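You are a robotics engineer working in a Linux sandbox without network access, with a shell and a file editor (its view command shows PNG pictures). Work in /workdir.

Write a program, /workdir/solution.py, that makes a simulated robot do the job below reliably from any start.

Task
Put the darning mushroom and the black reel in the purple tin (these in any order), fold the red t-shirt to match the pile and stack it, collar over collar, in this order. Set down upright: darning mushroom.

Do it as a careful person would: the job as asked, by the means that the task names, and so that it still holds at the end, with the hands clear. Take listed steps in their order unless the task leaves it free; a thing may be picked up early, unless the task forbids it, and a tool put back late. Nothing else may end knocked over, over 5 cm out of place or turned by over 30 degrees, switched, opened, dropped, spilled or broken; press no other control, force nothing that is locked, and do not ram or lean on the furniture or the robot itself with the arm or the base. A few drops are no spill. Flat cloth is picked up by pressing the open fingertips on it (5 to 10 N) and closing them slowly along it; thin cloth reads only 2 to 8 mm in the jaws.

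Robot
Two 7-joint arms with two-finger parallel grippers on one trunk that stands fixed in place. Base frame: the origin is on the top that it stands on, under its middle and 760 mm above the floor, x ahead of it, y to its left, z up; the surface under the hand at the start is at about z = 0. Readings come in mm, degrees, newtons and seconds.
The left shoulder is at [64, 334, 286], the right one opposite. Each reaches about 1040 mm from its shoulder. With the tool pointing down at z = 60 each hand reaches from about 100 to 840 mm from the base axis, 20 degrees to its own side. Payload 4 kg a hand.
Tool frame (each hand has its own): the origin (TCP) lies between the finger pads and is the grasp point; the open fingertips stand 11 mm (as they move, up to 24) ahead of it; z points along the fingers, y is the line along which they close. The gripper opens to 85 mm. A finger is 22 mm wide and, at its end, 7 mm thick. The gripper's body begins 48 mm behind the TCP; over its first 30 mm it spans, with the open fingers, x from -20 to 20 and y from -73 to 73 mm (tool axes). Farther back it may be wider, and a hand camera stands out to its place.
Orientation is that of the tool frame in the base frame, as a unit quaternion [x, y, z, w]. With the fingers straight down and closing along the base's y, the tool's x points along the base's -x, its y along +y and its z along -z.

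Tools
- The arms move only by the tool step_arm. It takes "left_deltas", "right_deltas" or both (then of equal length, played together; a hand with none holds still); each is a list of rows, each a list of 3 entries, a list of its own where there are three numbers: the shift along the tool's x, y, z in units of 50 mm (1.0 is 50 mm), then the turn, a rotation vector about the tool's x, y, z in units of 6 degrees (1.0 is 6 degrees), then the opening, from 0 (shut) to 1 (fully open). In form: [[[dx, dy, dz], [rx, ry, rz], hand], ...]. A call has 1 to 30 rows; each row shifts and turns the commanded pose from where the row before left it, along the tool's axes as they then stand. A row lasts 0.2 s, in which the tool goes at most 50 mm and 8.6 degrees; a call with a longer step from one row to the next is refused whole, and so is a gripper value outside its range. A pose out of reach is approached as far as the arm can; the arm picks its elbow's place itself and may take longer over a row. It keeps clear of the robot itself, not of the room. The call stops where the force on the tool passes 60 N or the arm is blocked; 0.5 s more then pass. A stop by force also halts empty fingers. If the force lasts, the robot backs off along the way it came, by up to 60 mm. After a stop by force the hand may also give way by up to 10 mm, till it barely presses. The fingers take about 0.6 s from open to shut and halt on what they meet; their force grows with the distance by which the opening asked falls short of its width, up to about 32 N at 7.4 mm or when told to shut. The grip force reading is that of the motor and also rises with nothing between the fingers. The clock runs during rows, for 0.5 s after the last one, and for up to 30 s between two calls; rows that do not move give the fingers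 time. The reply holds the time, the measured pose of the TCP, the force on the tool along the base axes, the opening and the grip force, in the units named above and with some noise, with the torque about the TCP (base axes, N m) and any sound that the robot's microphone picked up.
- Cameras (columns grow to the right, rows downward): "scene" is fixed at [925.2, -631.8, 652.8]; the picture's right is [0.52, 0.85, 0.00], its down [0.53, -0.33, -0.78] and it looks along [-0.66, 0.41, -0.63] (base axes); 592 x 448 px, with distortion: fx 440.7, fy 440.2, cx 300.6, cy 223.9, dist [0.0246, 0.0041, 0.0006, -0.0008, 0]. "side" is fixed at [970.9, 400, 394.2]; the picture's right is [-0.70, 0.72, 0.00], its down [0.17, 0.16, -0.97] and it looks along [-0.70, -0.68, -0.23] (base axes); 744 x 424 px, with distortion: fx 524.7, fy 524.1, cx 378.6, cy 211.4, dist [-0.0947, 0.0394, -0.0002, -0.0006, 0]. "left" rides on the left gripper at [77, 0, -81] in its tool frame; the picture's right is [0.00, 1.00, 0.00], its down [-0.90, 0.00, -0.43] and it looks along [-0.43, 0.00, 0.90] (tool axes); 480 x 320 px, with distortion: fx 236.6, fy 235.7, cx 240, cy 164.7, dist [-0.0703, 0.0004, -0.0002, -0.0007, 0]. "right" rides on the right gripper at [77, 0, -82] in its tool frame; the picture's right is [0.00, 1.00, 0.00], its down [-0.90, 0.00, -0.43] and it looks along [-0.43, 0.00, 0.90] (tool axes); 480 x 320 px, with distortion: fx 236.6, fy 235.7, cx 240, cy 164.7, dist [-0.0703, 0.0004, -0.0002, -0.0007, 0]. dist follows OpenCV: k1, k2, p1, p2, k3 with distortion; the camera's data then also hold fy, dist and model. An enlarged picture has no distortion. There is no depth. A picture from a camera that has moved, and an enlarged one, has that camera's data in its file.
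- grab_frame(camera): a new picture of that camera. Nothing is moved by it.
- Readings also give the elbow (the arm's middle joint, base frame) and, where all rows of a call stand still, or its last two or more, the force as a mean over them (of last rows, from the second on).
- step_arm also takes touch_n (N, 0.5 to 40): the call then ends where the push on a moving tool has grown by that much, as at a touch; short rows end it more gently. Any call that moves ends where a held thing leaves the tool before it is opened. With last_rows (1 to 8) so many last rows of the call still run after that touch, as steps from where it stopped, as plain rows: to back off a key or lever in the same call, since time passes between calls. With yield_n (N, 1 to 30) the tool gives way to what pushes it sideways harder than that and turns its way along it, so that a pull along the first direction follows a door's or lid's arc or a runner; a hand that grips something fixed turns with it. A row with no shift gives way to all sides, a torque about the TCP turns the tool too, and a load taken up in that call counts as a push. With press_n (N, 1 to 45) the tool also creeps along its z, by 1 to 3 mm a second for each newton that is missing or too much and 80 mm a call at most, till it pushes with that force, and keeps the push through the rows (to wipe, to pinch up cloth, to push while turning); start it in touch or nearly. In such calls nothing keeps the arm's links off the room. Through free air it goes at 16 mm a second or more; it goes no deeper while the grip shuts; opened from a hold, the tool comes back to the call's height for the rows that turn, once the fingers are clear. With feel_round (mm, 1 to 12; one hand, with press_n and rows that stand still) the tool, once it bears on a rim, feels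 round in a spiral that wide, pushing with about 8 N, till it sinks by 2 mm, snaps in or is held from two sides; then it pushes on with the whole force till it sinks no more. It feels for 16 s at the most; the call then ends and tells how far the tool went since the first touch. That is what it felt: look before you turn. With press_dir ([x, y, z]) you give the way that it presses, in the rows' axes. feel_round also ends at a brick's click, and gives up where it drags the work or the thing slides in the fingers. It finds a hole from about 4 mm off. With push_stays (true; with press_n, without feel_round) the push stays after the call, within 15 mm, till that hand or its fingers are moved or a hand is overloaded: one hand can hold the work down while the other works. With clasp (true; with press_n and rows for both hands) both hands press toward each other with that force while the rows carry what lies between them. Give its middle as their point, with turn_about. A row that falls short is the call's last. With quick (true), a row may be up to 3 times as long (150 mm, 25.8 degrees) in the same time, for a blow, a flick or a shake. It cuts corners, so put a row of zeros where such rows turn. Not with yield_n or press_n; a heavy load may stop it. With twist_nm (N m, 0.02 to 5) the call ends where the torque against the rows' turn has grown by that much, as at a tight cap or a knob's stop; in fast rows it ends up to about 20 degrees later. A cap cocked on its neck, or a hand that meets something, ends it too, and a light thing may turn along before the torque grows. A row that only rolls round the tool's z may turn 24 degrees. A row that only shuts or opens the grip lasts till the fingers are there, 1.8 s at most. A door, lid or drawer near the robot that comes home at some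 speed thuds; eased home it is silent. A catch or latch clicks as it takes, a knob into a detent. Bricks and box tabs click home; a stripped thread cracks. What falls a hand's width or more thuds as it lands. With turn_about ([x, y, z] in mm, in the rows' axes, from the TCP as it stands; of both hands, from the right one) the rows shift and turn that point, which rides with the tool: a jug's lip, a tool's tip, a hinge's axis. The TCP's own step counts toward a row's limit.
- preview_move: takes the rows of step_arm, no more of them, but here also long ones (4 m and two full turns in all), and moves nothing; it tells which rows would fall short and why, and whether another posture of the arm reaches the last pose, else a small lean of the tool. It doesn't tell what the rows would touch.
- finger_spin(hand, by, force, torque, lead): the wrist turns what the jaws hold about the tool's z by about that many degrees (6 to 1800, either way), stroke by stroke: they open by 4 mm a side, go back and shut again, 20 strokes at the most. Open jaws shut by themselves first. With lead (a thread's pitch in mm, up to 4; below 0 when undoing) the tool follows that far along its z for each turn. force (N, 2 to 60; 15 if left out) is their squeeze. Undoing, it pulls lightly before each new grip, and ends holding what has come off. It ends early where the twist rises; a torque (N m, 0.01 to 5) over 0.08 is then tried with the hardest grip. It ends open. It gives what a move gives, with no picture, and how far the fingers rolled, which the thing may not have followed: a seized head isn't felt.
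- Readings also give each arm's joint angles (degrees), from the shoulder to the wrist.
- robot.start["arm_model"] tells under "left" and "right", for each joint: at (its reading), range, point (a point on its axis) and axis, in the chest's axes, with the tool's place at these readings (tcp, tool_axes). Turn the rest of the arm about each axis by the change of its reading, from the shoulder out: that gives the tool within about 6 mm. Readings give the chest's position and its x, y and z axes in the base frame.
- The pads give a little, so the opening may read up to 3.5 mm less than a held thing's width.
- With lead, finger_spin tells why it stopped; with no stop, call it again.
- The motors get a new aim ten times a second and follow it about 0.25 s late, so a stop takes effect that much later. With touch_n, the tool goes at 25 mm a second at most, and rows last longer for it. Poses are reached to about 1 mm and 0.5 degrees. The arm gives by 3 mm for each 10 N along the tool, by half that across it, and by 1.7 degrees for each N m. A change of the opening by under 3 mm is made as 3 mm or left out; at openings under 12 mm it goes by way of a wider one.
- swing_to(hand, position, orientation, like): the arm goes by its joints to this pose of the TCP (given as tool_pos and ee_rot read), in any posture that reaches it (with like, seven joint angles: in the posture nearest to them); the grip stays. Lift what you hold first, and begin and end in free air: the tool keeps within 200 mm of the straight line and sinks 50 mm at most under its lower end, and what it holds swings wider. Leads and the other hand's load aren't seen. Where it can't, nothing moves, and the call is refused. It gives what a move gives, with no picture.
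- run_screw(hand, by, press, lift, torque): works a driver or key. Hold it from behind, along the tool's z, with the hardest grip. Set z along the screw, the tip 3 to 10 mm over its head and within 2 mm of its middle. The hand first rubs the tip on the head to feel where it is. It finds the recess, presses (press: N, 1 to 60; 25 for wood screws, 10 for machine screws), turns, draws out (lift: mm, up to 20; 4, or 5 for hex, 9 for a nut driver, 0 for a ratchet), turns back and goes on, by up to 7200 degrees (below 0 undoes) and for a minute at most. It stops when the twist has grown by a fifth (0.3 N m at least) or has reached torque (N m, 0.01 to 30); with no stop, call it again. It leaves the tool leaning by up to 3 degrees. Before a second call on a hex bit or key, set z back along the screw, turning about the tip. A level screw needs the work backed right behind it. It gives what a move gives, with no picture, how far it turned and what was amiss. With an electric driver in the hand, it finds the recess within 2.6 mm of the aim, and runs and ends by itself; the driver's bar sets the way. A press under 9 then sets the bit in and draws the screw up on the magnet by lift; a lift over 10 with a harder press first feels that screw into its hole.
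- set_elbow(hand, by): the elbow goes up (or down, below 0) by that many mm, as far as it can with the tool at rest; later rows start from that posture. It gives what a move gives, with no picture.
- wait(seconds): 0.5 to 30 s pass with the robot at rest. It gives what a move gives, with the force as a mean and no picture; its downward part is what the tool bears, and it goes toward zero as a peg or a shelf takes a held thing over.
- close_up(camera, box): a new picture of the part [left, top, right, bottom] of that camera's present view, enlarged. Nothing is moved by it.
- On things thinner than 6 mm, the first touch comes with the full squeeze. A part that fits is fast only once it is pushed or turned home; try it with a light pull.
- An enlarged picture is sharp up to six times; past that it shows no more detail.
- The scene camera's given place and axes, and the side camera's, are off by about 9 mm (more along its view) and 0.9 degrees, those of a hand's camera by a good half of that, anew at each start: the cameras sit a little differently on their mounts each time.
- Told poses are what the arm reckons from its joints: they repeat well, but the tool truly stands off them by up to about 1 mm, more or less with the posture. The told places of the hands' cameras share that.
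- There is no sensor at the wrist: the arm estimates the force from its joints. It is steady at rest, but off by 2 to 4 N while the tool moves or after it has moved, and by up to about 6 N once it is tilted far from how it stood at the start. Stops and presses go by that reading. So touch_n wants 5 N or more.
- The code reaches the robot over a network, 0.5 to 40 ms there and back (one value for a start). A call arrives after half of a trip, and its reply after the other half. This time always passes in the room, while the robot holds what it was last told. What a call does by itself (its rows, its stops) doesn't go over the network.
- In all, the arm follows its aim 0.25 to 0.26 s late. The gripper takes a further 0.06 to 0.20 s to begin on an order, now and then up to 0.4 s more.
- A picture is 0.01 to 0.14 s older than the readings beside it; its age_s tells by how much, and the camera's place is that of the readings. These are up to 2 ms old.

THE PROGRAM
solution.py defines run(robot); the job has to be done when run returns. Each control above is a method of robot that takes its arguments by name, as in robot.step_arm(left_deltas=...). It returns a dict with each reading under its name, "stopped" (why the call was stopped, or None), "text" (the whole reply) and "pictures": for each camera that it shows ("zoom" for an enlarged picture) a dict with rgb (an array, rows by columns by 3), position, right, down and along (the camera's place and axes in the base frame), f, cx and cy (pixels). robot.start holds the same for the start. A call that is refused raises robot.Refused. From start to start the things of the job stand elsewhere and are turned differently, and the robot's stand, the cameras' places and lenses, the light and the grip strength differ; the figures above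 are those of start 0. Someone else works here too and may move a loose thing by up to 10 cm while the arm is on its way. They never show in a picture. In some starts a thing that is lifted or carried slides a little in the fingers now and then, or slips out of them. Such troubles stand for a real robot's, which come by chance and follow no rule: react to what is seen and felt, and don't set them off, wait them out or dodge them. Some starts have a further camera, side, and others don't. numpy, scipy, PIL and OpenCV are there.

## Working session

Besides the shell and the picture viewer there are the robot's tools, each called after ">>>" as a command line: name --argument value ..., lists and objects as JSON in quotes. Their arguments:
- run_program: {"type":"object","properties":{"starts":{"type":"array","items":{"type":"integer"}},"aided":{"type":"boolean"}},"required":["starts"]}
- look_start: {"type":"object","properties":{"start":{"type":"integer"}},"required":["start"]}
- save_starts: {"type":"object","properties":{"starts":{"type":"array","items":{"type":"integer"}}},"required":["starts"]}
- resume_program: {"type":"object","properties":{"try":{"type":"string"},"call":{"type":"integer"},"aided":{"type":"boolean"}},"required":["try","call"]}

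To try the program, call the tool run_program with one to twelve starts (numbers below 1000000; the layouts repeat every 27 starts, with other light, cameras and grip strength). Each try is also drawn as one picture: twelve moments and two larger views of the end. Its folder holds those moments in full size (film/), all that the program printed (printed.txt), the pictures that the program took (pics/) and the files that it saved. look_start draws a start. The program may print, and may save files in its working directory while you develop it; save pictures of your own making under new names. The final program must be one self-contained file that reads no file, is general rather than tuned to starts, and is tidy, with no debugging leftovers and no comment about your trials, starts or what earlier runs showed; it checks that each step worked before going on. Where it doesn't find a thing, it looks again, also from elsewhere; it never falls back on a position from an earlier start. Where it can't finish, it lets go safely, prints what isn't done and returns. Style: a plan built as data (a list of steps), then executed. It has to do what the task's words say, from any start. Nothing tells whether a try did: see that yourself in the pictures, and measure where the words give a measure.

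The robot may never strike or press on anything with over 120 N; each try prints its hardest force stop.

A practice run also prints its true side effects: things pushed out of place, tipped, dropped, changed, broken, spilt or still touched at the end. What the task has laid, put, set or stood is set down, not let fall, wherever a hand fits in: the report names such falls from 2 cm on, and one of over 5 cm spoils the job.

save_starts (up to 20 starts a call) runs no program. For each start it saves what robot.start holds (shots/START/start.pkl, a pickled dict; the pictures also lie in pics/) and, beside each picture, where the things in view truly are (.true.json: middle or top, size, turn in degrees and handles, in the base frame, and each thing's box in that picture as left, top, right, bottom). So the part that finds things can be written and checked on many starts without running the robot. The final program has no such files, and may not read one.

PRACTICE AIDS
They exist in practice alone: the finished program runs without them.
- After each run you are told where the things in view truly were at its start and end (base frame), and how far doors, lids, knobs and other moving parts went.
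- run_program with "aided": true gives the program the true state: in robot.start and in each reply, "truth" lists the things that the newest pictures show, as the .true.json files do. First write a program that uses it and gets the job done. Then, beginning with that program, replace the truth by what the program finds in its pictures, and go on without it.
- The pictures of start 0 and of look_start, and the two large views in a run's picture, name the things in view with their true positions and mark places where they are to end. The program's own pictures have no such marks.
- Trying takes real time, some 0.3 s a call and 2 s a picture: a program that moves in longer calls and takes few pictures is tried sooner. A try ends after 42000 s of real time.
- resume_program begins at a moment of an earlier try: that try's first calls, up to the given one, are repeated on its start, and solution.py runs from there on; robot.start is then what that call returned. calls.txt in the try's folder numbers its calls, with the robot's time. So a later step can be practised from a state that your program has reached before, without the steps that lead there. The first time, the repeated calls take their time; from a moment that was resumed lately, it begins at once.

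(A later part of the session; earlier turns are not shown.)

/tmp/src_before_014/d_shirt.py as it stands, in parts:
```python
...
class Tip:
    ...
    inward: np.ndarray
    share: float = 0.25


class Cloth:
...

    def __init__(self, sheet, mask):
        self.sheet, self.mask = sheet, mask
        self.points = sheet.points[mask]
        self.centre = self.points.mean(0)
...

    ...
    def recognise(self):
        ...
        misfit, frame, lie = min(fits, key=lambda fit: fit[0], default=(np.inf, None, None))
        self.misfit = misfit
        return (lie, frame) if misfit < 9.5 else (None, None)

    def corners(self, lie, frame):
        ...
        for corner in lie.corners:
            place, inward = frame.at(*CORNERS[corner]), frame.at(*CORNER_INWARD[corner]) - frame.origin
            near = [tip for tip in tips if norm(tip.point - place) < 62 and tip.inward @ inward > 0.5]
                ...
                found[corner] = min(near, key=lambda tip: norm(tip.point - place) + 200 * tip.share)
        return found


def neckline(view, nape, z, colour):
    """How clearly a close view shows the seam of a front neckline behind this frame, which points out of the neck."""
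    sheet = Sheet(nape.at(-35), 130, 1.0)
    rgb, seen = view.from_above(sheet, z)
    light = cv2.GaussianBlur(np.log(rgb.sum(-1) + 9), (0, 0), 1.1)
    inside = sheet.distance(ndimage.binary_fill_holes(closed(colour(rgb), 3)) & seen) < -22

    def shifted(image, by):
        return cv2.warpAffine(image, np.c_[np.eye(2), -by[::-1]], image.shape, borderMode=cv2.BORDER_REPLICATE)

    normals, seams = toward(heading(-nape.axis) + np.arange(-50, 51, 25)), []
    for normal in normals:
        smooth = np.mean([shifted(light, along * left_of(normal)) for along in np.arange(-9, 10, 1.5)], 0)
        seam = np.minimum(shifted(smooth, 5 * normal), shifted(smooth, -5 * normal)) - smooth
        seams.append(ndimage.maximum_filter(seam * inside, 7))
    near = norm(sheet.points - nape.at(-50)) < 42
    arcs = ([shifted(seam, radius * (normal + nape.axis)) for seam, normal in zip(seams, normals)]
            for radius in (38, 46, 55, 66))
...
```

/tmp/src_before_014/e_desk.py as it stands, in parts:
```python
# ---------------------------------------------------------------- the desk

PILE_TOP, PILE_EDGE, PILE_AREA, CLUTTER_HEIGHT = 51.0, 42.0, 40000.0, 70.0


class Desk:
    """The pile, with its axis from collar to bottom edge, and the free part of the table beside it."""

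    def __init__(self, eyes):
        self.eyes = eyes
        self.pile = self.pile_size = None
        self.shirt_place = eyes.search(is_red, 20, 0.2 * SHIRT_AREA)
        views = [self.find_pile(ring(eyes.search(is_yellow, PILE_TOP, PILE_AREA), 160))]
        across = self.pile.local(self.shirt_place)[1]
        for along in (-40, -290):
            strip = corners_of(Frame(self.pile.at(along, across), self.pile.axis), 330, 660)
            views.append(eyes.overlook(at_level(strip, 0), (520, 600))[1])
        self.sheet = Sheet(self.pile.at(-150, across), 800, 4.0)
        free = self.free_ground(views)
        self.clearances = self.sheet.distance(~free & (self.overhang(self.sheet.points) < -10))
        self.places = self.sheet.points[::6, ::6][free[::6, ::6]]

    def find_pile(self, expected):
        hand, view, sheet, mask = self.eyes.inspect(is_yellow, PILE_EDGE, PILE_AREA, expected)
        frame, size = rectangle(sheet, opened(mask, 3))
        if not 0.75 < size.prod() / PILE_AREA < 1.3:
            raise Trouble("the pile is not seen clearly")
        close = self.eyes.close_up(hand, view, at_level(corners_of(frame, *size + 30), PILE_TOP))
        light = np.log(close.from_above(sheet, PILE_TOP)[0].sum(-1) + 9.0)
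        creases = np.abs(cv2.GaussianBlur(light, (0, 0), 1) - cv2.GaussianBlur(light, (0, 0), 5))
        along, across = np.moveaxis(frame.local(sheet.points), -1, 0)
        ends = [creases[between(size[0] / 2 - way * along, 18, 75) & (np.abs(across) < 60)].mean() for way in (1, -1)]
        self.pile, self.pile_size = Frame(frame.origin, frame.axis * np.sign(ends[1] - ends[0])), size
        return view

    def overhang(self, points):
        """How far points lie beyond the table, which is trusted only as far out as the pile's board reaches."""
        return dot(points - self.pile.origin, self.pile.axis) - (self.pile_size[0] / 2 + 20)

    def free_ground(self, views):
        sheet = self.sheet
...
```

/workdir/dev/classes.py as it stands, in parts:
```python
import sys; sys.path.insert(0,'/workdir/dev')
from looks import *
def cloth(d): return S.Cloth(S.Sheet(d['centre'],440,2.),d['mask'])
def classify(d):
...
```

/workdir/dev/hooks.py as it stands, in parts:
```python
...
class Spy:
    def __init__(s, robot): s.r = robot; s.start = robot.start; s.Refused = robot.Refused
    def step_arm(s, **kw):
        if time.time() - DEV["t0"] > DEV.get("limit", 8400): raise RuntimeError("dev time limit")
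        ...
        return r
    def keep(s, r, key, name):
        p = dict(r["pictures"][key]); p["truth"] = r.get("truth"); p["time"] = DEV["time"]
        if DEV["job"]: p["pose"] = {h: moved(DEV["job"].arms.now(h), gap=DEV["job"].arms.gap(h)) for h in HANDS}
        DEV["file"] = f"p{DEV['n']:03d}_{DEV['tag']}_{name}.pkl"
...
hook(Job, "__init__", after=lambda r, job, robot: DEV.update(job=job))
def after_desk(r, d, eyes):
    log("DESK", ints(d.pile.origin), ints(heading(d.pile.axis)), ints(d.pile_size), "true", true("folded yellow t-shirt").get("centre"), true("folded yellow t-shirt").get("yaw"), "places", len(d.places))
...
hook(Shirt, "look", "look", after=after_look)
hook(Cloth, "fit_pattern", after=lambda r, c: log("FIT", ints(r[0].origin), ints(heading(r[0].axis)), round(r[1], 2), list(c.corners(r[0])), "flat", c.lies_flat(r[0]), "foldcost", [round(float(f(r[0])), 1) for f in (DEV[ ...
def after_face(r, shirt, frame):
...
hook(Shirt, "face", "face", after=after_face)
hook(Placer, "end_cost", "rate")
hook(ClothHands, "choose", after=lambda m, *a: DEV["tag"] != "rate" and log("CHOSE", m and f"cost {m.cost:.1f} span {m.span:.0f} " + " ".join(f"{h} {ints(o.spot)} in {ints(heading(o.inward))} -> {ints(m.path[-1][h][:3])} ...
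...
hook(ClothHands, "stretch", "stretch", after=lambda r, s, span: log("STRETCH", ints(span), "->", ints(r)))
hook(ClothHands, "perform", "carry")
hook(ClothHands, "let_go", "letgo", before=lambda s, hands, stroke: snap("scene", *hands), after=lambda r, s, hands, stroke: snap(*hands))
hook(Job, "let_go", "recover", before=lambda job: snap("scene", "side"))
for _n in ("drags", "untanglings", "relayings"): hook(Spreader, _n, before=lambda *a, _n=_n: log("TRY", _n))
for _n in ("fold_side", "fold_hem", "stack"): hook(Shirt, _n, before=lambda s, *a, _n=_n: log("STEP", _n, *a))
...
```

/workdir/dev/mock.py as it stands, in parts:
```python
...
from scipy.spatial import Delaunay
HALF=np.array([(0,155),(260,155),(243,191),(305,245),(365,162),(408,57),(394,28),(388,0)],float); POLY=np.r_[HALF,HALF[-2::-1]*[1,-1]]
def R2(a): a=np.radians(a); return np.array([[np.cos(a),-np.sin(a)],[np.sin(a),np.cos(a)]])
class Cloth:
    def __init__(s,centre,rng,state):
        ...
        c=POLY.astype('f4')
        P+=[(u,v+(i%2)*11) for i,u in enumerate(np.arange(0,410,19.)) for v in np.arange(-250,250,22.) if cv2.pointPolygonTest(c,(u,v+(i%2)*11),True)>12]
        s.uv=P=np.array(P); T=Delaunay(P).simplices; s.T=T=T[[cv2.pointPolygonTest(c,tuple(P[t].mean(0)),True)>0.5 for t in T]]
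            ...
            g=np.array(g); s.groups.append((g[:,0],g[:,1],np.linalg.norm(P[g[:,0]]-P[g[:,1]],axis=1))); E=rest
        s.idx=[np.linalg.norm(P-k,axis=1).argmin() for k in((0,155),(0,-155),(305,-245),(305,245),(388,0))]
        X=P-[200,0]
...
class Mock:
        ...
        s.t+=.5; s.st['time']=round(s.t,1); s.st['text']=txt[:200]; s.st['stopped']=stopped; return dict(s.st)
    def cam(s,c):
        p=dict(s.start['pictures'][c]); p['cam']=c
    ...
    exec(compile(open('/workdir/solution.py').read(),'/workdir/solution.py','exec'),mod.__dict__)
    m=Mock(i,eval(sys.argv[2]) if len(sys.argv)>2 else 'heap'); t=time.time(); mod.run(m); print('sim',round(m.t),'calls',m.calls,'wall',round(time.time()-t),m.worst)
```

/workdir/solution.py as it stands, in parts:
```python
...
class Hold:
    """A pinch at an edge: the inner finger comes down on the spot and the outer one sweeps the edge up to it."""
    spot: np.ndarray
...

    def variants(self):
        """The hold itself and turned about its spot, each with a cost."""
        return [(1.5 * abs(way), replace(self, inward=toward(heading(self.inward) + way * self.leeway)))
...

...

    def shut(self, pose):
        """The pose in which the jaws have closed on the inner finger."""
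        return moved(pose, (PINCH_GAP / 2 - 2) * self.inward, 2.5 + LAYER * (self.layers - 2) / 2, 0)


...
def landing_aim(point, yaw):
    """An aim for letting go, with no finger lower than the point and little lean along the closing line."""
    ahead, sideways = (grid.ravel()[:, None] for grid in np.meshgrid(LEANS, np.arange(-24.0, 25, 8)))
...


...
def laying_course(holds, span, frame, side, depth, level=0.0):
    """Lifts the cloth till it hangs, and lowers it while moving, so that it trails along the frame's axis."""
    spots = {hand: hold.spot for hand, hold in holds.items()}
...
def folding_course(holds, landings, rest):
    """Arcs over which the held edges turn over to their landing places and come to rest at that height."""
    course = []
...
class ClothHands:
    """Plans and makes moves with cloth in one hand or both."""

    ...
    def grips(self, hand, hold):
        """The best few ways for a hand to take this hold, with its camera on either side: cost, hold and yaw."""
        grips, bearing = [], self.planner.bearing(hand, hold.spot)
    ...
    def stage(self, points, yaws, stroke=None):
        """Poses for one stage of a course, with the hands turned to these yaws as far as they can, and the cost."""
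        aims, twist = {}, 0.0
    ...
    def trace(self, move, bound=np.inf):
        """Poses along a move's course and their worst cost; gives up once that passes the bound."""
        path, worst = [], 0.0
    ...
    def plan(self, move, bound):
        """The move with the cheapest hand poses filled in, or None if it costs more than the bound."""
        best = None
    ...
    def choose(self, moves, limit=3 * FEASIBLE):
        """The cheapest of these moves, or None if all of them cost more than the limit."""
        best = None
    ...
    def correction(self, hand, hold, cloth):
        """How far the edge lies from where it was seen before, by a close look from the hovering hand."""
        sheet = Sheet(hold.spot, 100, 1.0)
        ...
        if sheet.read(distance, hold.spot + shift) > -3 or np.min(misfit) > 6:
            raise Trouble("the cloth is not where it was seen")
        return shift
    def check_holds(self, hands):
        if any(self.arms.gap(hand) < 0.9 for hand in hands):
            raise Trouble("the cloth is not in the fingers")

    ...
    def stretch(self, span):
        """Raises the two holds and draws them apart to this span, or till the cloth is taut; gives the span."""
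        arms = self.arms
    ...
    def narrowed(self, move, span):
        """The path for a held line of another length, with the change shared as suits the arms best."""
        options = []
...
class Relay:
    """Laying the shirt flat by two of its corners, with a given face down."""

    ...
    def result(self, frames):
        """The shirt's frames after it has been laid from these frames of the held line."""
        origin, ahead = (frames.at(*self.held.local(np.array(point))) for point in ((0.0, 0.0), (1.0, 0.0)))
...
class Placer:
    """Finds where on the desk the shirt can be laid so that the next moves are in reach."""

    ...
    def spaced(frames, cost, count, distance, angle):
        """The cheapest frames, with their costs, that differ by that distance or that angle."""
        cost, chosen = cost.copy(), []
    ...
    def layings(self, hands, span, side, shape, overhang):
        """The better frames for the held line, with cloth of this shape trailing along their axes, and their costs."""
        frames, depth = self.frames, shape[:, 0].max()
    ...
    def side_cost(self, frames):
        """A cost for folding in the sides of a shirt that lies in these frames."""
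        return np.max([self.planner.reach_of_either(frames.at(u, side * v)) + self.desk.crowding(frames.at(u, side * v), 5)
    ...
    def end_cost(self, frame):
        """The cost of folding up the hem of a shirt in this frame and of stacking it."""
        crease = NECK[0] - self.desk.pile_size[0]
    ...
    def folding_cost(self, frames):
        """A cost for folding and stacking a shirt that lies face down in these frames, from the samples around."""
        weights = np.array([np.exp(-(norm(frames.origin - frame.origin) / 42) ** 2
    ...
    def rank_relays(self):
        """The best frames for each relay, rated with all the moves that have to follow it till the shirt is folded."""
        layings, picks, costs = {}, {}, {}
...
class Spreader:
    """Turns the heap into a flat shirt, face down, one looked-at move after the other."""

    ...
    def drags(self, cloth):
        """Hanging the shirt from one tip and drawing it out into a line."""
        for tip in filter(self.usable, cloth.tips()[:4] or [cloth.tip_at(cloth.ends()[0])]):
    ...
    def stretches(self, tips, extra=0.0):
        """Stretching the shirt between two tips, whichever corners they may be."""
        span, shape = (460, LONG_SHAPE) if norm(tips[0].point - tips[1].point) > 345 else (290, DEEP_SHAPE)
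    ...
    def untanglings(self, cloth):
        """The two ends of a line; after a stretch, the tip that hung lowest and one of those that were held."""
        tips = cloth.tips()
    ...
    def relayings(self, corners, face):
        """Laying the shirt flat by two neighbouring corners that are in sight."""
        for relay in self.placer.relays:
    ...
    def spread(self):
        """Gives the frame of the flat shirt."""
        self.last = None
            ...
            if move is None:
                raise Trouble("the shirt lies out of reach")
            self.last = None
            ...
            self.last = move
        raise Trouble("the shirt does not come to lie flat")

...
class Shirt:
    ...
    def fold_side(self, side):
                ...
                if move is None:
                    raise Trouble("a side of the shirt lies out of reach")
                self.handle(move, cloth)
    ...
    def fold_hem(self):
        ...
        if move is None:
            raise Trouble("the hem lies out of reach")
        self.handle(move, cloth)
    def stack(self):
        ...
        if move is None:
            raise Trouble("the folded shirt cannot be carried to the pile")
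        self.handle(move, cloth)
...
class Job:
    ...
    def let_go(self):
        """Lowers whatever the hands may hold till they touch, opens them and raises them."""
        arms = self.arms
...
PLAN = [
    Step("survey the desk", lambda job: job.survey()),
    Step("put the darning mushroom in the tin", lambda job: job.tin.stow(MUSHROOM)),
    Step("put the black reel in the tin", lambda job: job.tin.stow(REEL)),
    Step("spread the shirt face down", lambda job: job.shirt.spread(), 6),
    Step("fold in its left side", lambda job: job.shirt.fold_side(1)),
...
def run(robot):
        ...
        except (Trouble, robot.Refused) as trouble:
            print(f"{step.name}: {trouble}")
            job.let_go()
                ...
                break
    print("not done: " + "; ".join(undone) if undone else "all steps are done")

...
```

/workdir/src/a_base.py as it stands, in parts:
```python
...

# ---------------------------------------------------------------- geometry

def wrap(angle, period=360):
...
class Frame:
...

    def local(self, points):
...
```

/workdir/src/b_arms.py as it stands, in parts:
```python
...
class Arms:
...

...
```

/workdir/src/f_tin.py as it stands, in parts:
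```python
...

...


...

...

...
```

View /workdir/view/a.png

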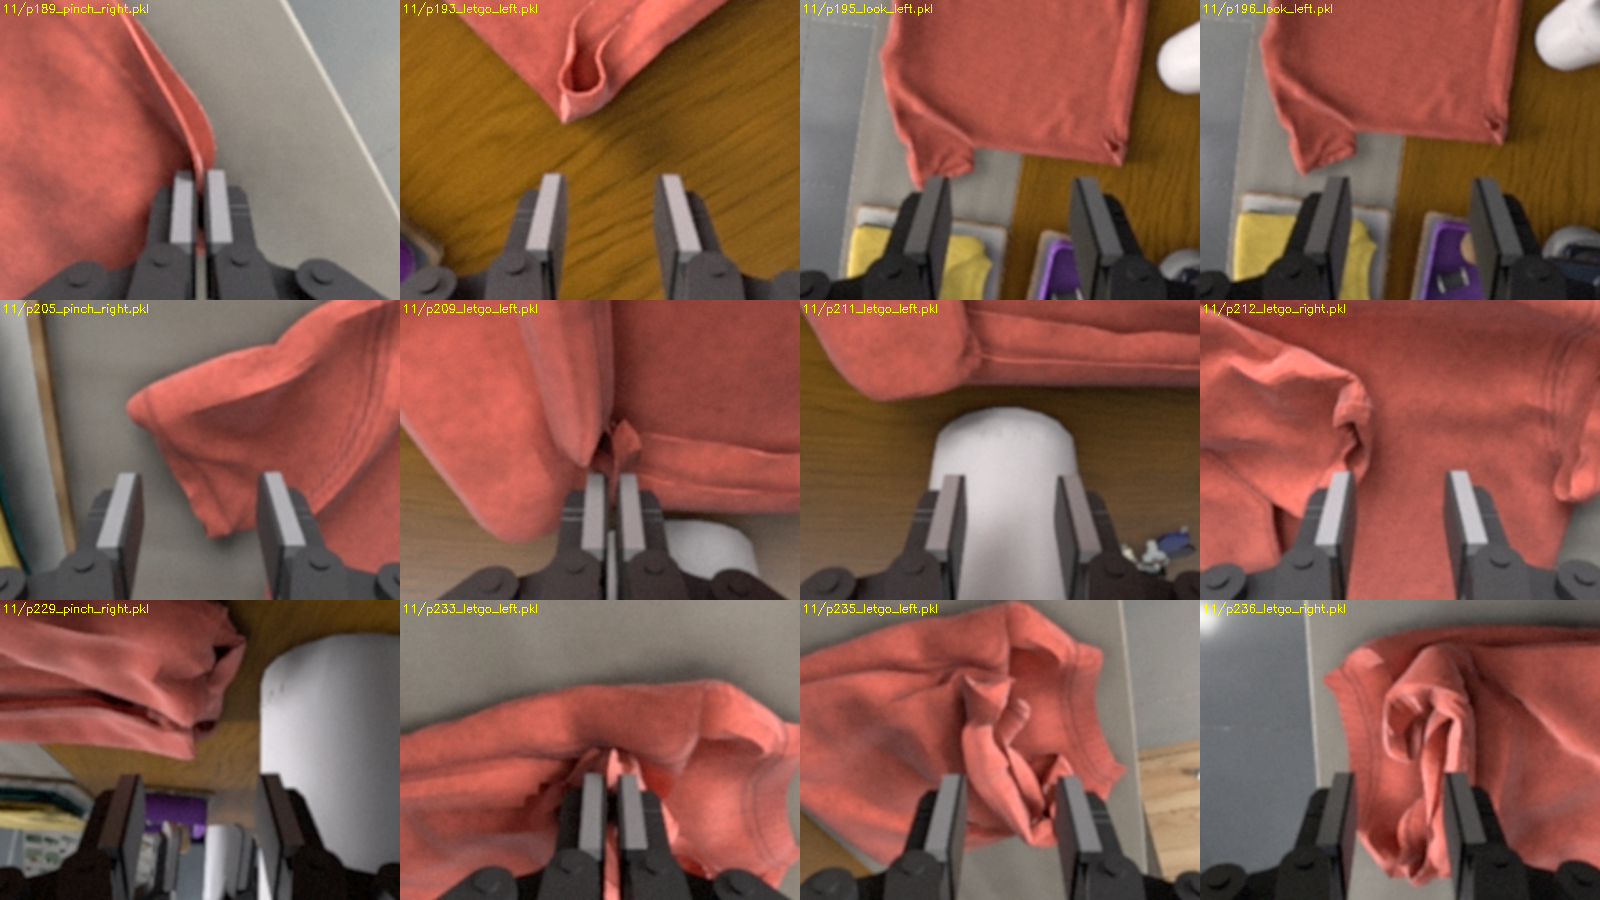

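```bash
cd /workdir; cat > /tmp/e2.py <<'E'
import sys; sys.path.insert(0,'/workdir/dev')
from ed import *
sub('src/a_base.py','''# ---------------------------------------------------------------- geometry
''','''class Untidy(Trouble):
    """The shirt does not lie as a step needs it or should have left it."""


# ---------------------------------------------------------------- geometry
''')
sub('src/a_base.py','''    def local(self, points):''','''    def turned(self, vector):
        return vector[0] * self.axis + vector[1] * left_of(self.axis)

    def local(self, points):''')
sub('src/b_arms.py','''    def shift(self, hands''','''    def come_down(self, poses):
        """Lowers the hands slowly to these poses, or till they bear on something."""
        if not self.move(poses, step=5, touch_n=10) and len(poses) > 1:
            for hand in [hand for hand in poses if self.force(hand)[2] < 6]:
                self.move({hand: poses[hand]}, step=5, touch_n=10)

    def shift(self, hands''')

f='src/d_shirt.py'
sub(f,'''    share: float = 0.25
''','''    share: float
''')
sub(f,'''    def __init__(self, sheet, mask):
        self.sheet, self.mask = sheet, mask
''','''    def __init__(self, sheet, mask, rgb):
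        self.sheet, self.mask, self.rgb = sheet, mask, rgb
''')
sub(f,'''        self.misfit = misfit
''','')
sub(f,'''frame.at(*CORNER_INWARD[corner]) - frame.origin''','''frame.turned(CORNER_INWARD[corner])''')
sub(f,'''        return found


''','''        return found

    def ridges(self):
        """The share of the cloth that is lighter or darker than its surroundings."""
        light, inside = np.log(self.rgb.sum(-1) + 9), (self.distances < -4).astype(np.float32)
        fine, coarse = (cv2.GaussianBlur(light * inside, (0, 0), blur)
                        / cv2.GaussianBlur(inside, (0, 0), blur).clip(1e-3) for blur in (2, 15))
        return (np.abs(fine - coarse)[self.distances < -12] > 0.08).mean()

    def roughness(self, frame):
        """Under 1 for a shirt that lies flat and smooth in this frame."""
        errors = PATTERN_SHEET.read(LIES[0].errors, frame.local(self.outline))
        return max(errors.mean() / 2, np.percentile(errors, 96) / 13, self.ridges() / 0.24)

    def extent(self, frame):
        """The least and the greatest place that the cloth covers along and across a frame."""
        return np.percentile(frame.local(self.outline), [1, 99], axis=0)


''')

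open('/workdir/src/f_desk.py','w').write('''# ---------------------------------------------------------------- the desk

PILE_TOP, PILE_EDGE, PILE_AREA = 51.0, 42.0, 40000.0


class Desk:
    """The pile, with its axis from collar to bottom edge, and the free part of the table beside it."""

    def __init__(self, eyes, tin):
        self.eyes, self.tin = eyes, tin
        self.pile = self.pile_size = None
        self.shirt_place = eyes.search(is_red, 20, 0.2 * SHIRT_AREA)
        views = [self.find_pile(ring(eyes.search(is_yellow, PILE_TOP, PILE_AREA), 160))]
        across = self.pile.local(self.shirt_place)[1]
        for along in (-40, -290):
            strip = corners_of(Frame(self.pile.at(along, across), self.pile.axis), 330, 660)
            views.append(eyes.overlook(at_level(strip, 0), (520, 600))[1])
        self.sheet = Sheet(self.pile.at(-150, across), 800, 4.0)
        free = self.free_ground(views)
        self.clearances = self.sheet.distance(~free & (self.overhang(self.sheet.points) < -10))
        self.places = self.sheet.points[::6, ::6][free[::6, ::6]]

    def find_pile(self, expected):
        hand, view, sheet, mask = self.eyes.inspect(is_yellow, PILE_EDGE, PILE_AREA, expected)
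        frame, size = rectangle(sheet, opened(mask, 3))
        if not 0.75 < size.prod() / PILE_AREA < 1.3:
            raise Trouble("the pile is not seen clearly")
        close = self.eyes.close_up(hand, view, at_level(corners_of(frame, *size + 30), PILE_TOP))
        ends = [neckline(close, Frame(frame.at(way * (size[0] / 2 - 14)), way * frame.axis), PILE_TOP, is_yellow)
                for way in (1, -1)]
        self.pile, self.pile_size = Frame(frame.origin, frame.axis * np.sign(ends[1] - ends[0])), size
        return view

    def overhang(self, points):
        """How far points lie beyond the table, which is trusted only as far out as the pile's board reaches."""
        return dot(points - self.pile.origin, self.pile.axis) - (self.pile_size[0] / 2 + 28)

    def free_ground(self, views):
        sheet = self.sheet
        wood, plain, shirt = (np.zeros(sheet.points.shape[:2], bool) for _ in range(3))
        for view in views:
            rgb, seen = view.from_above(sheet, 0)
            for mask, match in zip((wood, plain, shirt), (*table_tops(rgb), is_red(rgb))):
                mask |= match & seen
        shirt = sheet.distance(largest(opened(shirt, 2))) < 25
        blocked = sheet.fill(corners_of(self.pile, *self.pile_size + 36)) | (self.overhang(sheet.points) > 0)
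        blocked |= sheet.distance(sheet.fill(corners_of(self.tin.frame, *TIN_SIZE))) < 28
        for centre, radius, _ in self.eyes.planner.columns:
            blocked |= norm(sheet.points - centre) < radius + 5
        plain = largest(opened(closed(plain, 1) & ~blocked, 3) | shirt)
        free = closed(opened(wood, 1) | plain, 3) & ~blocked
        labels = ndimage.label(~free)[0]
        specks = (np.bincount(labels.ravel()) * sheet.step ** 2 < 700)[labels]
        return largest(opened(free | specks, 12))

    def heights(self, points):
        return CLUTTER_HEIGHT * (self.sheet.read(self.clearances, points) < 25)

    def level(self, point):
        return PILE_TOP * (np.abs(self.pile.local(point)) < self.pile_size / 2 + 5).all()

    def crowding(self, points, overhang=0.0):
        """A cost for cloth at these places."""
        return over(24 - self.sheet.read(self.clearances, points), 14) + over(self.overhang(points) - overhang, 12)


''')
import os; os.remove('/workdir/src/e_desk.py'); os.rename('/workdir/src/f_tin.py','/workdir/src/e_tin.py')
f='src/e_tin.py'
sub(f,'''np.array([150.0, 100.0])


MATCH''','''np.array([150.0, 100.0])
MATCH''')
cut(f,'''    def set_down(self''','''    def stow(self''','''    def set_down(self, thing, hand, put):
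        """Carries the held thing low over the rim and stands it on the floor of the tin, wherever that now is."""
        arms, target, clear = self.arms, self.target(thing), TIN_RIM + 14 - TIN_FLOOR
        arms.move({hand: moved(arms.pose[hand], up=clear + 4)}, {hand: moved(put, up=clear)}, step=22)
        touches = []
        for inward in (0.0, 0.25, 0.5):
            self.check_hold(hand, thing)
            self.retrack(hand, moved(put, up=clear + 130))
            place = moved(put, self.target(thing) + inward * (self.frame.origin - self.target(thing)) - target)
            arms.move({hand: moved(place, up=clear)}, step=15)
            arms.move({hand: moved(place, up=8)}, step=5, touch_n=6) and arms.move(
                {hand: moved(place, up=-14)}, step=3, touch_n=5)
            touches.append(arms.pose[hand][2] - put[2])
            if touches[-1] < 7 or len(touches) == 3 or len(touches) == 2 and np.ptp(touches) < 2.5:
                break
            arms.move({hand: moved(place, up=clear)}, step=22)
        arms.shift([hand], gap=thing.grip_width + 14, rows=3)
        arms.shift([hand], up=90, step=25)

''')
sub(f,'''    def set_down(self''','''    def retrack(self, hand, higher):
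        """Finds the tin again from the carrying hand, if need be from a higher pose."""
        if not self.track(self.eyes.view(hand)):
            self.arms.carry([{hand: higher}])
            if not self.track(self.eyes.view(hand)):
                raise Trouble("the tin is out of sight")

    def set_down(self''')
sub(f,'''            arms.move({hand: moved(place, up=8)}, step=5, touch_n=6) and arms.move(
                {hand: moved(place, up=-14)}, step=3, touch_n=5)
''','''            arms.move({hand: moved(place, up=-14)}, step=3, touch_n=5)
''')
E
python3 /tmp/e2.py
cat > src/g_cloth.py <<'E'
# ---------------------------------------------------------------- handling cloth

INSET, LAYER, HELD_GAP, PINCH_HOVER = 24.0, 1.7, 0.5, 70.0
LEANS = np.arange(-54.0, 55, 6)


@dataclass
class Hold:
    """A pinch at an edge: the inner finger comes down on the spot and the outer one sweeps the edge up to it."""
    spot: np.ndarray
    inward: np.ndarray
    layers: int = 2
    ground: float = 0.0
    leeway: float = 35.0
    inset: float = INSET

    @property
    def gap(self):
        return self.inset + 16

    def variants(self):
        """The hold itself and turned about its spot, each with a cost."""
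        return [(2.0 * abs(way), replace(self, inward=toward(heading(self.inward) + way * self.leeway)))
                for way in (0, 1, -1)]

    def aim(self, yaw):
        extra, side, lean = LAYER * (self.layers - 2), left_of(self.inward), np.radians(LEANS)
        tilts = LEANS[:, None] * side + np.degrees(np.arcsin(extra / self.gap)) * self.inward
        height = (self.ground - 0.5 + extra / 2 + 10 * np.abs(np.sin(lean))
                  - (FINGERTIP - finger_length(self.gap)) * np.cos(lean))
        place = self.spot - self.gap / 2 * self.inward + (10 * np.cos(lean) * (5 * lean).clip(-1, 1))[:, None] * side
        return Aim(np.c_[place, height], yaw, self.gap, tilts=tilts)

    def shut(self, pose):
        """The pose in which the jaws have closed on the inner finger."""
        rise = FINGERTIP - finger_length(self.gap) + 0.5 + LAYER * (self.layers - 2) / 2
        return moved(pose, (self.gap / 2 - 2) * self.inward, rise, 0)


def landing_aim(point, yaw):
    """An aim for letting go, with no finger lower than the point and little lean along the closing line."""
    ahead, sideways = (grid.ravel()[:, None] for grid in np.meshgrid(LEANS, np.arange(-24.0, 25, 8)))
    rise = 10 * np.abs(np.sin(np.radians(ahead))) + 15 * np.abs(np.sin(np.radians(sideways)))
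    return Aim(point + rise * [0, 0, 1], yaw, tilts=ahead * toward(yaw) + sideways * toward(yaw + 90),
               extra=(sideways[:, 0] / 12) ** 2)


@dataclass
class Move:
    """Pinch, carry along a course of ({hand: point}, turn), and let go with a stroke that lays the edge flat."""
    holds: dict
    course: list
    stroke: np.ndarray
    outcome: np.ndarray = None
    span: float = 0.0
    cost: float = 0.0
    face: int = 1
    yaws: dict = None
    pinches: dict = None
    path: list = None

    def key(self):
        return id(self.course), tuple(self.yaws.values())


def laying_profile(depth):
    """Places along and above the ground through which cloth of that depth is lowered so that it trails."""
    return (depth + 75, depth + 36), (depth - 25, depth - 20), (depth / 2, depth / 2), (50, 48), (0, 10)


def laying_course(holds, span, frame, side, depth, level=0.0):
    """Lifts the cloth till it hangs, and lowers it while moving, so that it trails along the frame's axis."""
    spots, profile = {hand: hold.spot for hand, hold in holds.items()}, laying_profile(depth)
    across = {hand: side * span / 2 * (1 if hand == "left" else -1) for hand in holds}
    if len(holds) == 2:
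        turn = wrap(heading(side * left_of(frame.axis)) - heading(spots["left"] - spots["right"]))
    else:
        turn = wrap(heading(frame.axis) - heading(*(hold.inward for hold in holds.values())))
    course = [({hand: np.r_[frame.at(along, across[hand]), level + height] for hand in holds}, turn)
              for along, height in profile]
    middle, top = np.mean(list(spots.values()), 0), frame.at(profile[0][0])
    lift = Frame(middle + 0.3 * (top - middle), toward(heading(side * left_of(frame.axis)) - 0.7 * turn))
    height = depth + level + 30 if level else 0.85 * depth
    return [({hand: np.r_[lift.at(side * across[hand]), height] for hand in holds}, 0.3 * turn)] + course


def folding_course(holds, landings, rest):
    """Arcs over which the held edges turn over to their landing places and come to rest at that height."""
    course = []
    for angle in np.radians([35, 70, 110, 145, 180]):
        share, points = (1 - np.cos(angle)) / 2, {}
        for hand, hold in holds.items():
            way = landings[hand] - hold.spot
            points[hand] = np.r_[hold.spot + share * way, 4 + share * (rest - 4) + (6 + 0.35 * norm(way)) * np.sin(angle)]
        course.append((points, 0.0))
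    return course


class ClothHands:
    """Plans and makes moves with cloth in one hand or both."""

    def __init__(self, eyes):
        self.eyes, self.arms, self.planner = eyes, eyes.arms, eyes.planner
        self.thicknesses = []

    def grips(self, hand, hold):
        """The best few ways for a hand to take this hold, with its camera on either side: cost, hold and yaw."""
        grips, bearing = [], self.planner.bearing(hand, hold.spot)
        for side in (90, -90):
            options = []
            for cost, variant in hold.variants():
                yaw = bearing + wrap(heading(variant.inward) + side - bearing)
                options.append((cost + self.planner.fit({hand: variant.aim(yaw)})[1], cost, variant, yaw))
            grips += sorted(options, key=lambda option: option[0])[:2]
        grips.sort(key=lambda grip: grip[0])
        return [grip[1:] for grip in grips if grip[0] < grips[0][0] + 4 * FEASIBLE]

    def stage(self, points, yaws, stroke=None):
        """Poses for one stage of a course, with the hands turned to these yaws as far as they can, and the cost."""
        aims, twist = {}, 0.0
        for hand, point in points.items():
            bearing = self.planner.bearing(hand, point)
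            yaw = np.clip(yaws[hand], bearing - 130, bearing + 130)
            twist += ((yaw - yaws[hand]) / 25) ** 2 * (len(points) - 0.97)
            aims[hand] = Aim(point, yaw)
            if stroke is not None:
                before, after = (landing_aim(point + share * np.r_[stroke, 0], yaw) for share in (0, 1))
                costs = [self.planner.options(hand, aim)[2] for aim in (before, after)]
                aims[hand] = replace(before, extra=before.extra + (costs[1] - costs[0]).clip(0))
        poses, cost = self.planner.fit(aims)
        return poses, cost + twist

    def trace(self, move, bound=np.inf):
        """Poses along a move's course and their worst cost; gives up once that passes the bound."""
        path, worst = [], 0.0
        for points, turn in reversed(move.course):
            if worst < bound:
                yaws = {hand: yaw + turn for hand, yaw in move.yaws.items()}
                poses, cost = self.stage(points, yaws, None if path else move.stroke)
                path, worst = [poses] + path, max(worst, cost)
        return path, worst

    def plan(self, move, bound, barred):
        """The move with the cheapest hand poses filled in, or None if it costs more than the bound."""
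        best = None
        for grips in itertools.product(*(self.grips(hand, hold) for hand, hold in move.holds.items())):
            costs, holds, yaws = (dict(zip(move.holds, values)) for values in zip(*grips))
            pinches, cost = self.planner.fit({hand: hold.aim(yaws[hand]) for hand, hold in holds.items()})
            option = replace(move, holds=holds, yaws=yaws, pinches=pinches, cost=move.cost + cost + sum(costs.values()))
            if option.key() not in barred:
                path, worst = self.trace(option, bound - option.cost)
                if option.cost + worst < bound:
                    bound = option.cost + worst
                    best = replace(option, cost=bound, path=path)
        return best

    def choose(self, moves, limit=3 * FEASIBLE, barred=()):
        """The cheapest of these moves, or None if all of them cost more than the limit."""
        best = None
        for move in sorted(moves, key=lambda move: move.cost):
            bound = best.cost if best else limit
            if move.cost < bound:
                best = self.plan(move, bound, barred) or best
        return best

    def get_ready(self, move):
        """Brings the hands over the holds; tells whether the arms can make the whole move from there."""
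        hover = {hand: moved(pose, up=PINCH_HOVER) for hand, pose in move.pinches.items()}
        try:
            self.arms.travel(hover, [move.pinches] + move.path)
        except Shortfall:
            return False
        return self.arms.can_follow([move.pinches] + self.planner.ease({**self.arms.pose, **move.pinches}, move.path))

    def make(self, moves, cloth, limit):
        """Makes the cheapest of these moves that the arms can follow, and gives it; None if there is none."""
        moves, barred = list(moves), []
        while len(barred) < 5:
            move = self.choose(moves, limit, barred)
            if move is None:
                break
            if self.get_ready(move):
                self.perform(move, cloth)
                return move
            barred.append(move.key())
        return None

    def correction(self, hand, hold, cloth):
        """How far the edge lies from where it was seen before, by a close look from the hovering hand."""
        sheet = Sheet(hold.spot, 100, 1.0)
        rgb, seen = self.eyes.view(hand).from_above(sheet, hold.ground + 2 * hold.layers)
        red = opened(is_red(rgb), 1)
        nearest = ndimage.distance_transform_edt(~seen, return_distances=False, return_indices=True)
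        distance = sheet.distance(red[tuple(nearest)])
        edge = cloth.outline[norm(cloth.outline - (hold.spot - hold.inset * hold.inward)) < 38]
        shifts = np.array(list(itertools.product(np.arange(-24.0, 25), repeat=2)))
        misfit = np.abs(sheet.read(distance, edge + shifts[:, None])).clip(0, 10).mean(1) if len(edge) else 0
        shift = shifts[(misfit + 0.08 * norm(shifts)).argmin()]
        if sheet.read(distance, hold.spot + shift) > 2 or np.min(misfit) > 8.5:
            raise Trouble("the cloth is not where it was seen")
        return shift

    def check_holds(self, hands):
        if any(self.arms.gap(hand) < HELD_GAP for hand in hands):
            raise Trouble("the cloth is not in the fingers")

    def pinch(self, move, cloth):
        """Presses the open fingertips on the cloth and closes them along it; a hand that stays empty tries again."""
        arms, holds = self.arms, move.holds
        for least_force in (6, 10):
            poses = {hand: moved(move.pinches[hand], self.correction(hand, hold, cloth)) for hand, hold in holds.items()}
            arms.move({hand: moved(pose, up=PINCH_HOVER) for hand, pose in poses.items()})
            arms.come_down(poses)
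            forces = {hand: arms.force(hand)[2] for hand in holds}
            pressed = {hand: moved(arms.pose[hand], up=0.3 * (force - np.clip(force, least_force, 12)))
                       for hand, force in forces.items()}
            shut = {hand: hold.shut(pressed[hand]) for hand, hold in holds.items()}
            arms.move(pressed, *({hand: pose + share * (shut[hand] - pose) for hand, pose in pressed.items()}
                                 for share in np.arange(1, 6) / 5))
            holds = {hand: hold for hand, hold in holds.items() if arms.gap(hand) < HELD_GAP}
            if not holds:
                self.thicknesses = [arms.gap(hand) for hand in move.holds]
                return
            arms.move({hand: moved(poses[hand], up=PINCH_HOVER) for hand in holds})
        raise Trouble("the cloth does not come into the fingers")

    def stretch(self, span):
        """Raises the two holds and draws them apart to this span, or till the cloth is taut; gives the span."""
        arms = self.arms
        arms.carry([self.planner.fit({hand: Aim(pose[:3] + [0, 0, 90], pose[YAW], liked=pose[TILT])
                                      for hand, pose in arms.pose.items()})[0]])
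        line = arms.pose["left"][:2] - arms.pose["right"][:2]
        if span < norm(line) + 6:
            return norm(line)
        widening = unit(line) * (span - norm(line)) / 2
        slack = arms.move(self.planner.fit({
            hand: Aim(pose[:3] + np.r_[widening * way, 0], pose[YAW], liked=pose[TILT])
            for (hand, pose), way in zip(arms.pose.items(), (1, -1))})[0], step=5, touch_n=5)
        self.check_holds(HANDS)
        return norm(arms.pose["left"][:2] - arms.pose["right"][:2]) - (0 if slack else 10)

    def narrowed(self, move, span):
        """The path for a held line of another length, with the change shared as suits the arms best."""
        options = []
        for share in (0.5, 0.0, 1.0):
            course = []
            for points, turn in move.course:
                change = unit(points["right"] - points["left"]) * (move.span - span)
                course.append(({"left": points["left"] + share * change,
                                "right": points["right"] - (1 - share) * change}, turn))
            path, cost = self.trace(replace(move, course=course))
            options.append((cost + abs(share - 0.5) * abs(move.span - span) / 20, path))
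        return min(options, key=lambda option: option[0])[1]

    def perform(self, move, cloth):
        self.pinch(move, cloth)
        self.arms.carry(self.narrowed(move, self.stretch(move.span)) if move.span else move.path)
        self.check_holds(move.holds)
        self.let_go(move.holds, move.stroke)

    def let_go(self, hands, stroke):
        """Opens the jaws, tips the standing edge over with one finger and presses it down."""
        steps = ((0, 0, 18), (0, 0, 30), (0, 1, 30), (0.1, 4, 30), (0.4, 6, 30), (0.72, 2, 30), (0.95, -5, 30),
                 (1, -9, 30), (1, -9, 30), (1, 20, 30), (1, 66, 30))
        self.arms.move(*({hand: moved(self.arms.pose[hand], share * stroke, up, gap) for hand in hands}
                         for share, up, gap in steps))


E
cat > src/h_spread.py <<'E'
# ---------------------------------------------------------------- spreading the shirt

FURTHER_MOVE, STROKE = 5.0, 34.0
RELAY_PAIRS = [(a, b) for a, b in itertools.permutations(CORNERS, 2) if a[0] == b[0] or a[1] == b[1]]

# The ground that the laid cloth covers, behind and beside the held line.
LINE_SHAPE = mirrored([(-30, 0), (120, 55), (250, 70), (390, 70), (505, 30)])
LONG_SHAPE = mirrored([(-15, 0), (-15, 120), (0, 255), (110, 240), (220, 200), (330, 155), (330, 0)])
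DEEP_SHAPE = mirrored([(-20, 60), (-10, 170), (120, 200), (250, 235), (350, 220), (430, 170), (430, 0)])
FLAT_SHAPE = np.r_[PATTERN, mirrored([(0, 50), (0, 105), (85, 158), (170, 158)])]


def corner_grip(corner, pair):
    """The way from a corner of a held pair to its pinch, and the pinch's inward direction, in the shirt's frame."""
    name, side = corner
    if name == "cuff":
        return INSET * CORNER_INWARD[corner], CORNER_INWARD[corner]
    if pair[0][0] == pair[1][0]:
        return np.array([INSET, -18.0 * side]), np.array([1.0, 0.0])
    return np.array([18.0, -INSET * side]), np.array([0.0, -side])


def spots_of(pair, face):
    """Where two corners are pinched, in the frame of a shirt that lies face down (1) or face up (-1)."""
    return [(CORNERS[corner] + corner_grip(corner, pair)[0]) * [1, face] for corner in pair]


class Relay:
    """Laying the shirt flat by two of its corners, with a given face down."""

    def __init__(self, pair, face):
        self.pair, self.face = pair, face
        self.finishes = face == 1 and any(name == "hem" for name, _ in pair)
        left, right = spots_of(pair, face)
        middle, trailing = (left + right) / 2, left_of(unit(right - left))
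        self.side = np.sign(trailing @ (SHIRT_MIDDLE - middle))
        self.held = Frame(middle, self.side * trailing)
        self.span, self.shape = norm(left - right), self.held.local(FLAT_SHAPE)

    def result(self, frames):
        """The shirt's frames after it has been laid from these frames of the held line."""
        origin, ahead = (frames.at(*self.held.local(np.array(point))) for point in ((0.0, 0.0), (1.0, 0.0)))
        return Frame(origin, ahead - origin)


class Placer:
    """Finds where on the desk the shirt can be laid so that the next moves are in reach."""

    def __init__(self, desk, hands):
        self.desk, self.hands, self.planner = desk, hands, hands.planner
        self.relays = [Relay(pair, face) for pair in RELAY_PAIRS for face in (1, -1)]
        axes = toward(np.arange(0.0, 360, 10))
        self.frames = Frame(np.repeat(desk.places, len(axes), 0), np.tile(axes, (len(desk.places), 1)))
        self.samples = self.sample_folds()
        self.rankings = self.rank_relays()

    @staticmethod
    def spaced(frames, cost, count, distance, angle):
        """The cheapest frames, with their costs, that differ by that distance or that angle."""
        cost, chosen = cost.copy(), []
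        while len(chosen) < count and cost.min() < np.inf:
            best = Frame(frames.origin[cost.argmin()], frames.axis[cost.argmin()])
            chosen.append((cost.min(), best))
            cost[(norm(frames.origin - best.origin) < distance) & (frames.axis @ best.axis > toward(angle)[0])] = np.inf
        return chosen

    def layings(self, hands, span, side, shape, overhang):
        """The better frames for the held line, with cloth of this shape trailing along their axes, and their costs."""
        frames, depth = self.frames, shape[:, 0].max()

        def reach(along, z):
            if len(hands) == 1:
                return self.planner.reach(hands[0], frames.at(along), z)
            return self.planner.reach_of_both(frames.at(along, side * span / 2), frames.at(along, -side * span / 2), z)

        cost = np.maximum(reach(0, 0), reach(*laying_profile(depth)[0]))
        keep = np.argsort(cost + self.desk.crowding(frames.at(depth * 0.9), 40))[:len(cost) // 5]
        frames, cost = Frame(frames.origin[keep], frames.axis[keep]), cost[keep]
        cost += np.max([self.desk.crowding(frames.at(u, v), overhang) for u, v in shape], 0)
        cost += 0.3 * np.max([self.desk.crowding(frames.at(u + 50, v), 200) for u, v in shape if u > depth / 2], 0)
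        return frames, cost

    def rank(self, hands, span, side, shape, afterwards, overhang):
        frames, cost = self.layings(hands, span, side, shape, overhang)
        return self.spaced(frames, cost + afterwards(frames), 3, 70, 18)

    def side_cost(self, frames):
        """A cost for folding in the sides of a shirt that lies in these frames."""
        return np.max([self.planner.reach_of_either(frames.at(u, side * v))
                       + self.desk.crowding(frames.at(u, side * v), -5)
                       for side in (1, -1) for u, v in ((10, 150), (325, 225), (430, 75))], 0)

    def end_cost(self, frame):
        """The cost of folding up the hem of a shirt in this frame and of stacking it."""
        top = NECK[0]
        moves = (self.hands.choose([move]) for move in (
            hem_move(frame, (0, 0), top), stack_move(frame, (top - 7, top - 7), top / 2 - 8, top, self.desk)))
        return max(move.cost if move else 3 * FEASIBLE for move in moves)

    def sample_folds(self):
        frames = self.frames
        ends = [self.planner.reach_of_both(frames.at(u, FOLD_HOLD), frames.at(u, -FOLD_HOLD)) for u in (20, 410)]
        turn = np.abs(wrap(heading(frames.axis) - heading(self.desk.pile.axis)))
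        rough = self.side_cost(frames) + np.max(ends, 0) + over(turn - 70, 22)
        return [(self.end_cost(frame), frame) for _, frame in self.spaced(frames, rough, 45, 45, 15)]

    def folding_cost(self, frames):
        """A cost for folding and stacking a shirt that lies face down in these frames, from the samples around."""
        weights = np.array([np.exp(-(norm(frames.origin - frame.origin) / 42) ** 2
                                   - (norm(frames.axis - frame.axis) / 0.26) ** 2) for _, frame in self.samples])
        costs = np.array([cost for cost, _ in self.samples])
        return self.side_cost(frames) + (costs @ weights + 0.05 * 5 * FEASIBLE) / (weights.sum(0) + 0.05)

    def rank_relays(self):
        """The best frames for each relay, rated with all the moves that have to follow it till the shirt is folded."""
        layings, picks, costs = {}, {}, {}
        for relay in self.relays:
            layings[relay] = frames, cost = self.layings(HANDS, relay.span, relay.side, relay.shape, -10)
            result = relay.result(frames)
            picks[relay] = {pair: self.planner.reach_of_both(*(result.at(*spot) for spot in spots_of(pair, relay.face)))
                            for pair in RELAY_PAIRS}
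            costs[relay] = cost + (self.folding_cost(result) if relay.finishes else np.inf)
        for _ in range(3):
            least = {relay: cost.min() for relay, cost in costs.items()}
            for relay, (_, cost) in layings.items():
                onward = np.min([picks[relay][other.pair] + least[other] for other in self.relays], 0)
                costs[relay] = np.minimum(costs[relay], cost + FURTHER_MOVE + onward)
        self.least_cost = min(cost.min() for cost in costs.values())
        return {relay: self.spaced(layings[relay][0], cost - self.least_cost, 4, 70, 18) for relay, cost in costs.items()}

    def line_frames(self, hand):
        def afterwards(frames):
            ends = frames.at(0), frames.at(460)
            return np.minimum(self.planner.reach_of_both(*ends), self.planner.reach_of_both(*ends[::-1]))
        if hand not in self.rankings:
            self.rankings[hand] = self.rank([hand], 0, 1, LINE_SHAPE, afterwards, -45)
        return self.rankings[hand]

    def sheet_frames(self, span, side, shape):
        def afterwards(frames):
            far = shape[:, 0].max() - 30
            return 0.4 * self.planner.reach_of_both(frames.at(far, side * 150), frames.at(far, -side * 150))
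        if (span, side) not in self.rankings:
            self.rankings[span, side] = self.rank(HANDS, span, side, shape, afterwards, -30)
        return self.rankings[span, side]


class Spreader:
    """Turns the heap into a flat shirt, face down, one looked-at move after the other."""

    def __init__(self, shirt):
        self.shirt, self.desk, self.hands = shirt, shirt.desk, shirt.hands
        self.placer = Placer(shirt.desk, shirt.hands)
        self.last, self.blind_lays, self.doubts = None, 0, 0

    def laying(self, holds, span, side, shape, ranking, extra, face=1):
        for cost, frame in ranking:
            course = laying_course(holds, span, frame, side, shape[:, 0].max())
            lift, top = (np.array(list(points.values()))[:, :2] for points, _ in course[:2])
            sweep = self.desk.crowding(np.r_[lift, (lift + top) / 2], 200).max()
            yield Move(holds, course, -STROKE * frame.axis, np.array([frame.at(u, v) for u, v in shape]), span,
                       0.7 * cost + extra + 0.3 * sweep, face)

    def hold_at(self, tip):
        spot = tip.point + INSET * tip.inward
        return Hold(spot, tip.inward, ground=self.desk.level(spot))

    def usable(self, *tips):
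        """Whether one hand can pinch this tip, or the left and the right hand these two."""
        return all(self.desk.overhang(tip.point) < 5 for tip in tips) and (
            len(tips) == 1 or self.hands.planner.reach_of_both(*(tip.point for tip in tips)) < 14)

    def drags(self, cloth):
        """Hanging the shirt from one tip and drawing it out into a line."""
        tips = [tip for tip in cloth.tips() if self.usable(tip)][:4]
        if len(tips) < 2:
            others = (cloth.tip_at(point) for point in cloth.outline[::len(cloth.outline) // 6])
            tips += filter(self.usable, others)
        for tip, hand in itertools.product(tips, HANDS):
            yield from self.laying({hand: self.hold_at(tip)}, 0, 1, LINE_SHAPE, self.placer.line_frames(hand),
                                   40 * (tip.share - 0.2) + 0.5)

    def stretches(self, tips, extra):
        """Stretching the shirt between two tips, whichever corners they may be."""
        span, shape = (470, LONG_SHAPE) if norm(tips[0].point - tips[1].point) > 345 else (290, DEEP_SHAPE)
        for order, side in itertools.product(itertools.permutations(tips), (1, -1)):
            if self.usable(*order):
                holds = {hand: self.hold_at(tip) for hand, tip in zip(HANDS, order)}
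                yield from self.laying(holds, span, side, shape, self.placer.sheet_frames(span, side, shape), extra)

    def untanglings(self, cloth):
        """The two ends of a line; after a stretch, the tip that hung lowest and one of those that were held."""
        tips = cloth.tips()
        if self.last is None or len(tips) < 2 or self.blind_lays >= 3:
            return
        held = [pose[:2] for pose in self.last.path[-1].values()]
        near = [min(tips, key=lambda tip: norm(tip.point - spot) + 150 * tip.share) for spot in held]
        if len(held) == 1:
            far = max(tips, key=lambda tip: norm(tip.point - held[0]) - 200 * tip.share)
        else:
            line = Frame(held[0], unit(held[1] - held[0]))
            far = max(tips, key=lambda tip: abs(line.local(tip.point)[1]) - 500 * tip.share)
        for tip, thickness in zip(near, self.hands.thicknesses):
            if norm(tip.point - far.point) > (300 if len(held) == 1 else 170):
                yield from self.stretches((tip, far), 15 * tip.share + 0.8 * thickness - 7)

    def relayings(self, cloth, lie, frame, face):
        """Laying the shirt flat by two neighbouring corners that are in sight."""
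        corners = cloth.corners(lie, frame)
        for relay in self.placer.relays:
            pair = [(name, side * face) for name, side in relay.pair]
            if all(corner in corners for corner in pair) and self.usable(*(corners[corner] for corner in pair)):
                holds, doubt = {}, 0.0
                for hand, corner in zip(HANDS, pair):
                    tip, (offset, inward) = corners[corner], map(frame.turned, corner_grip(corner, pair))
                    holds[hand] = self.hold_at(tip)
                    if corner[0] == "hem" and cloth.distance(tip.point + offset) < -9:
                        holds[hand] = replace(holds[hand], spot=tip.point + offset, inward=inward)
                    doubt += over(norm(tip.point - frame.at(*CORNERS[corner])) - 15, 22)
                yield from self.laying(holds, relay.span + 12, relay.side, relay.shape, self.placer.rankings[relay],
                                       doubt, relay.face)

    def can_be_folded(self, cloth, frame):
        """Whether the shirt lies smooth and in reach; each refusal makes the next verdict milder."""
        cost = self.placer.side_cost(frame) + self.placer.end_cost(frame) - self.placer.least_cost
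        self.doubts += 1
        return max(cloth.roughness(frame), cost / (1.5 * FEASIBLE)) < 0.8 + 0.2 * self.doubts

    def spread(self):
        """Gives the frame of the flat shirt."""
        self.last = None
        for _ in range(18):
            cloth, move = self.shirt.look(), None
            lie, frame = cloth.recognise()
            if lie:
                face = self.last.face if self.last and lie.folded else 1
                if cloth.distance(frame.at(NAPE[0] - 30)) < 0 and self.shirt.shows_front(frame):
                    face = -1
                if face == 1 and not lie.folded and self.can_be_folded(cloth, frame):
                    return frame
            untanglings, self.last = list(self.untanglings(cloth)), None
            if lie:
                move = self.shirt.handle(self.relayings(cloth, lie, frame, face), cloth, 6 * FEASIBLE)
            if move is None:
                move = self.shirt.handle(untanglings, cloth, 3 * FEASIBLE)
                self.blind_lays += 1
            if move is None:
                move, self.blind_lays = self.shirt.handle(self.drags(cloth), cloth, 8 * FEASIBLE), 0
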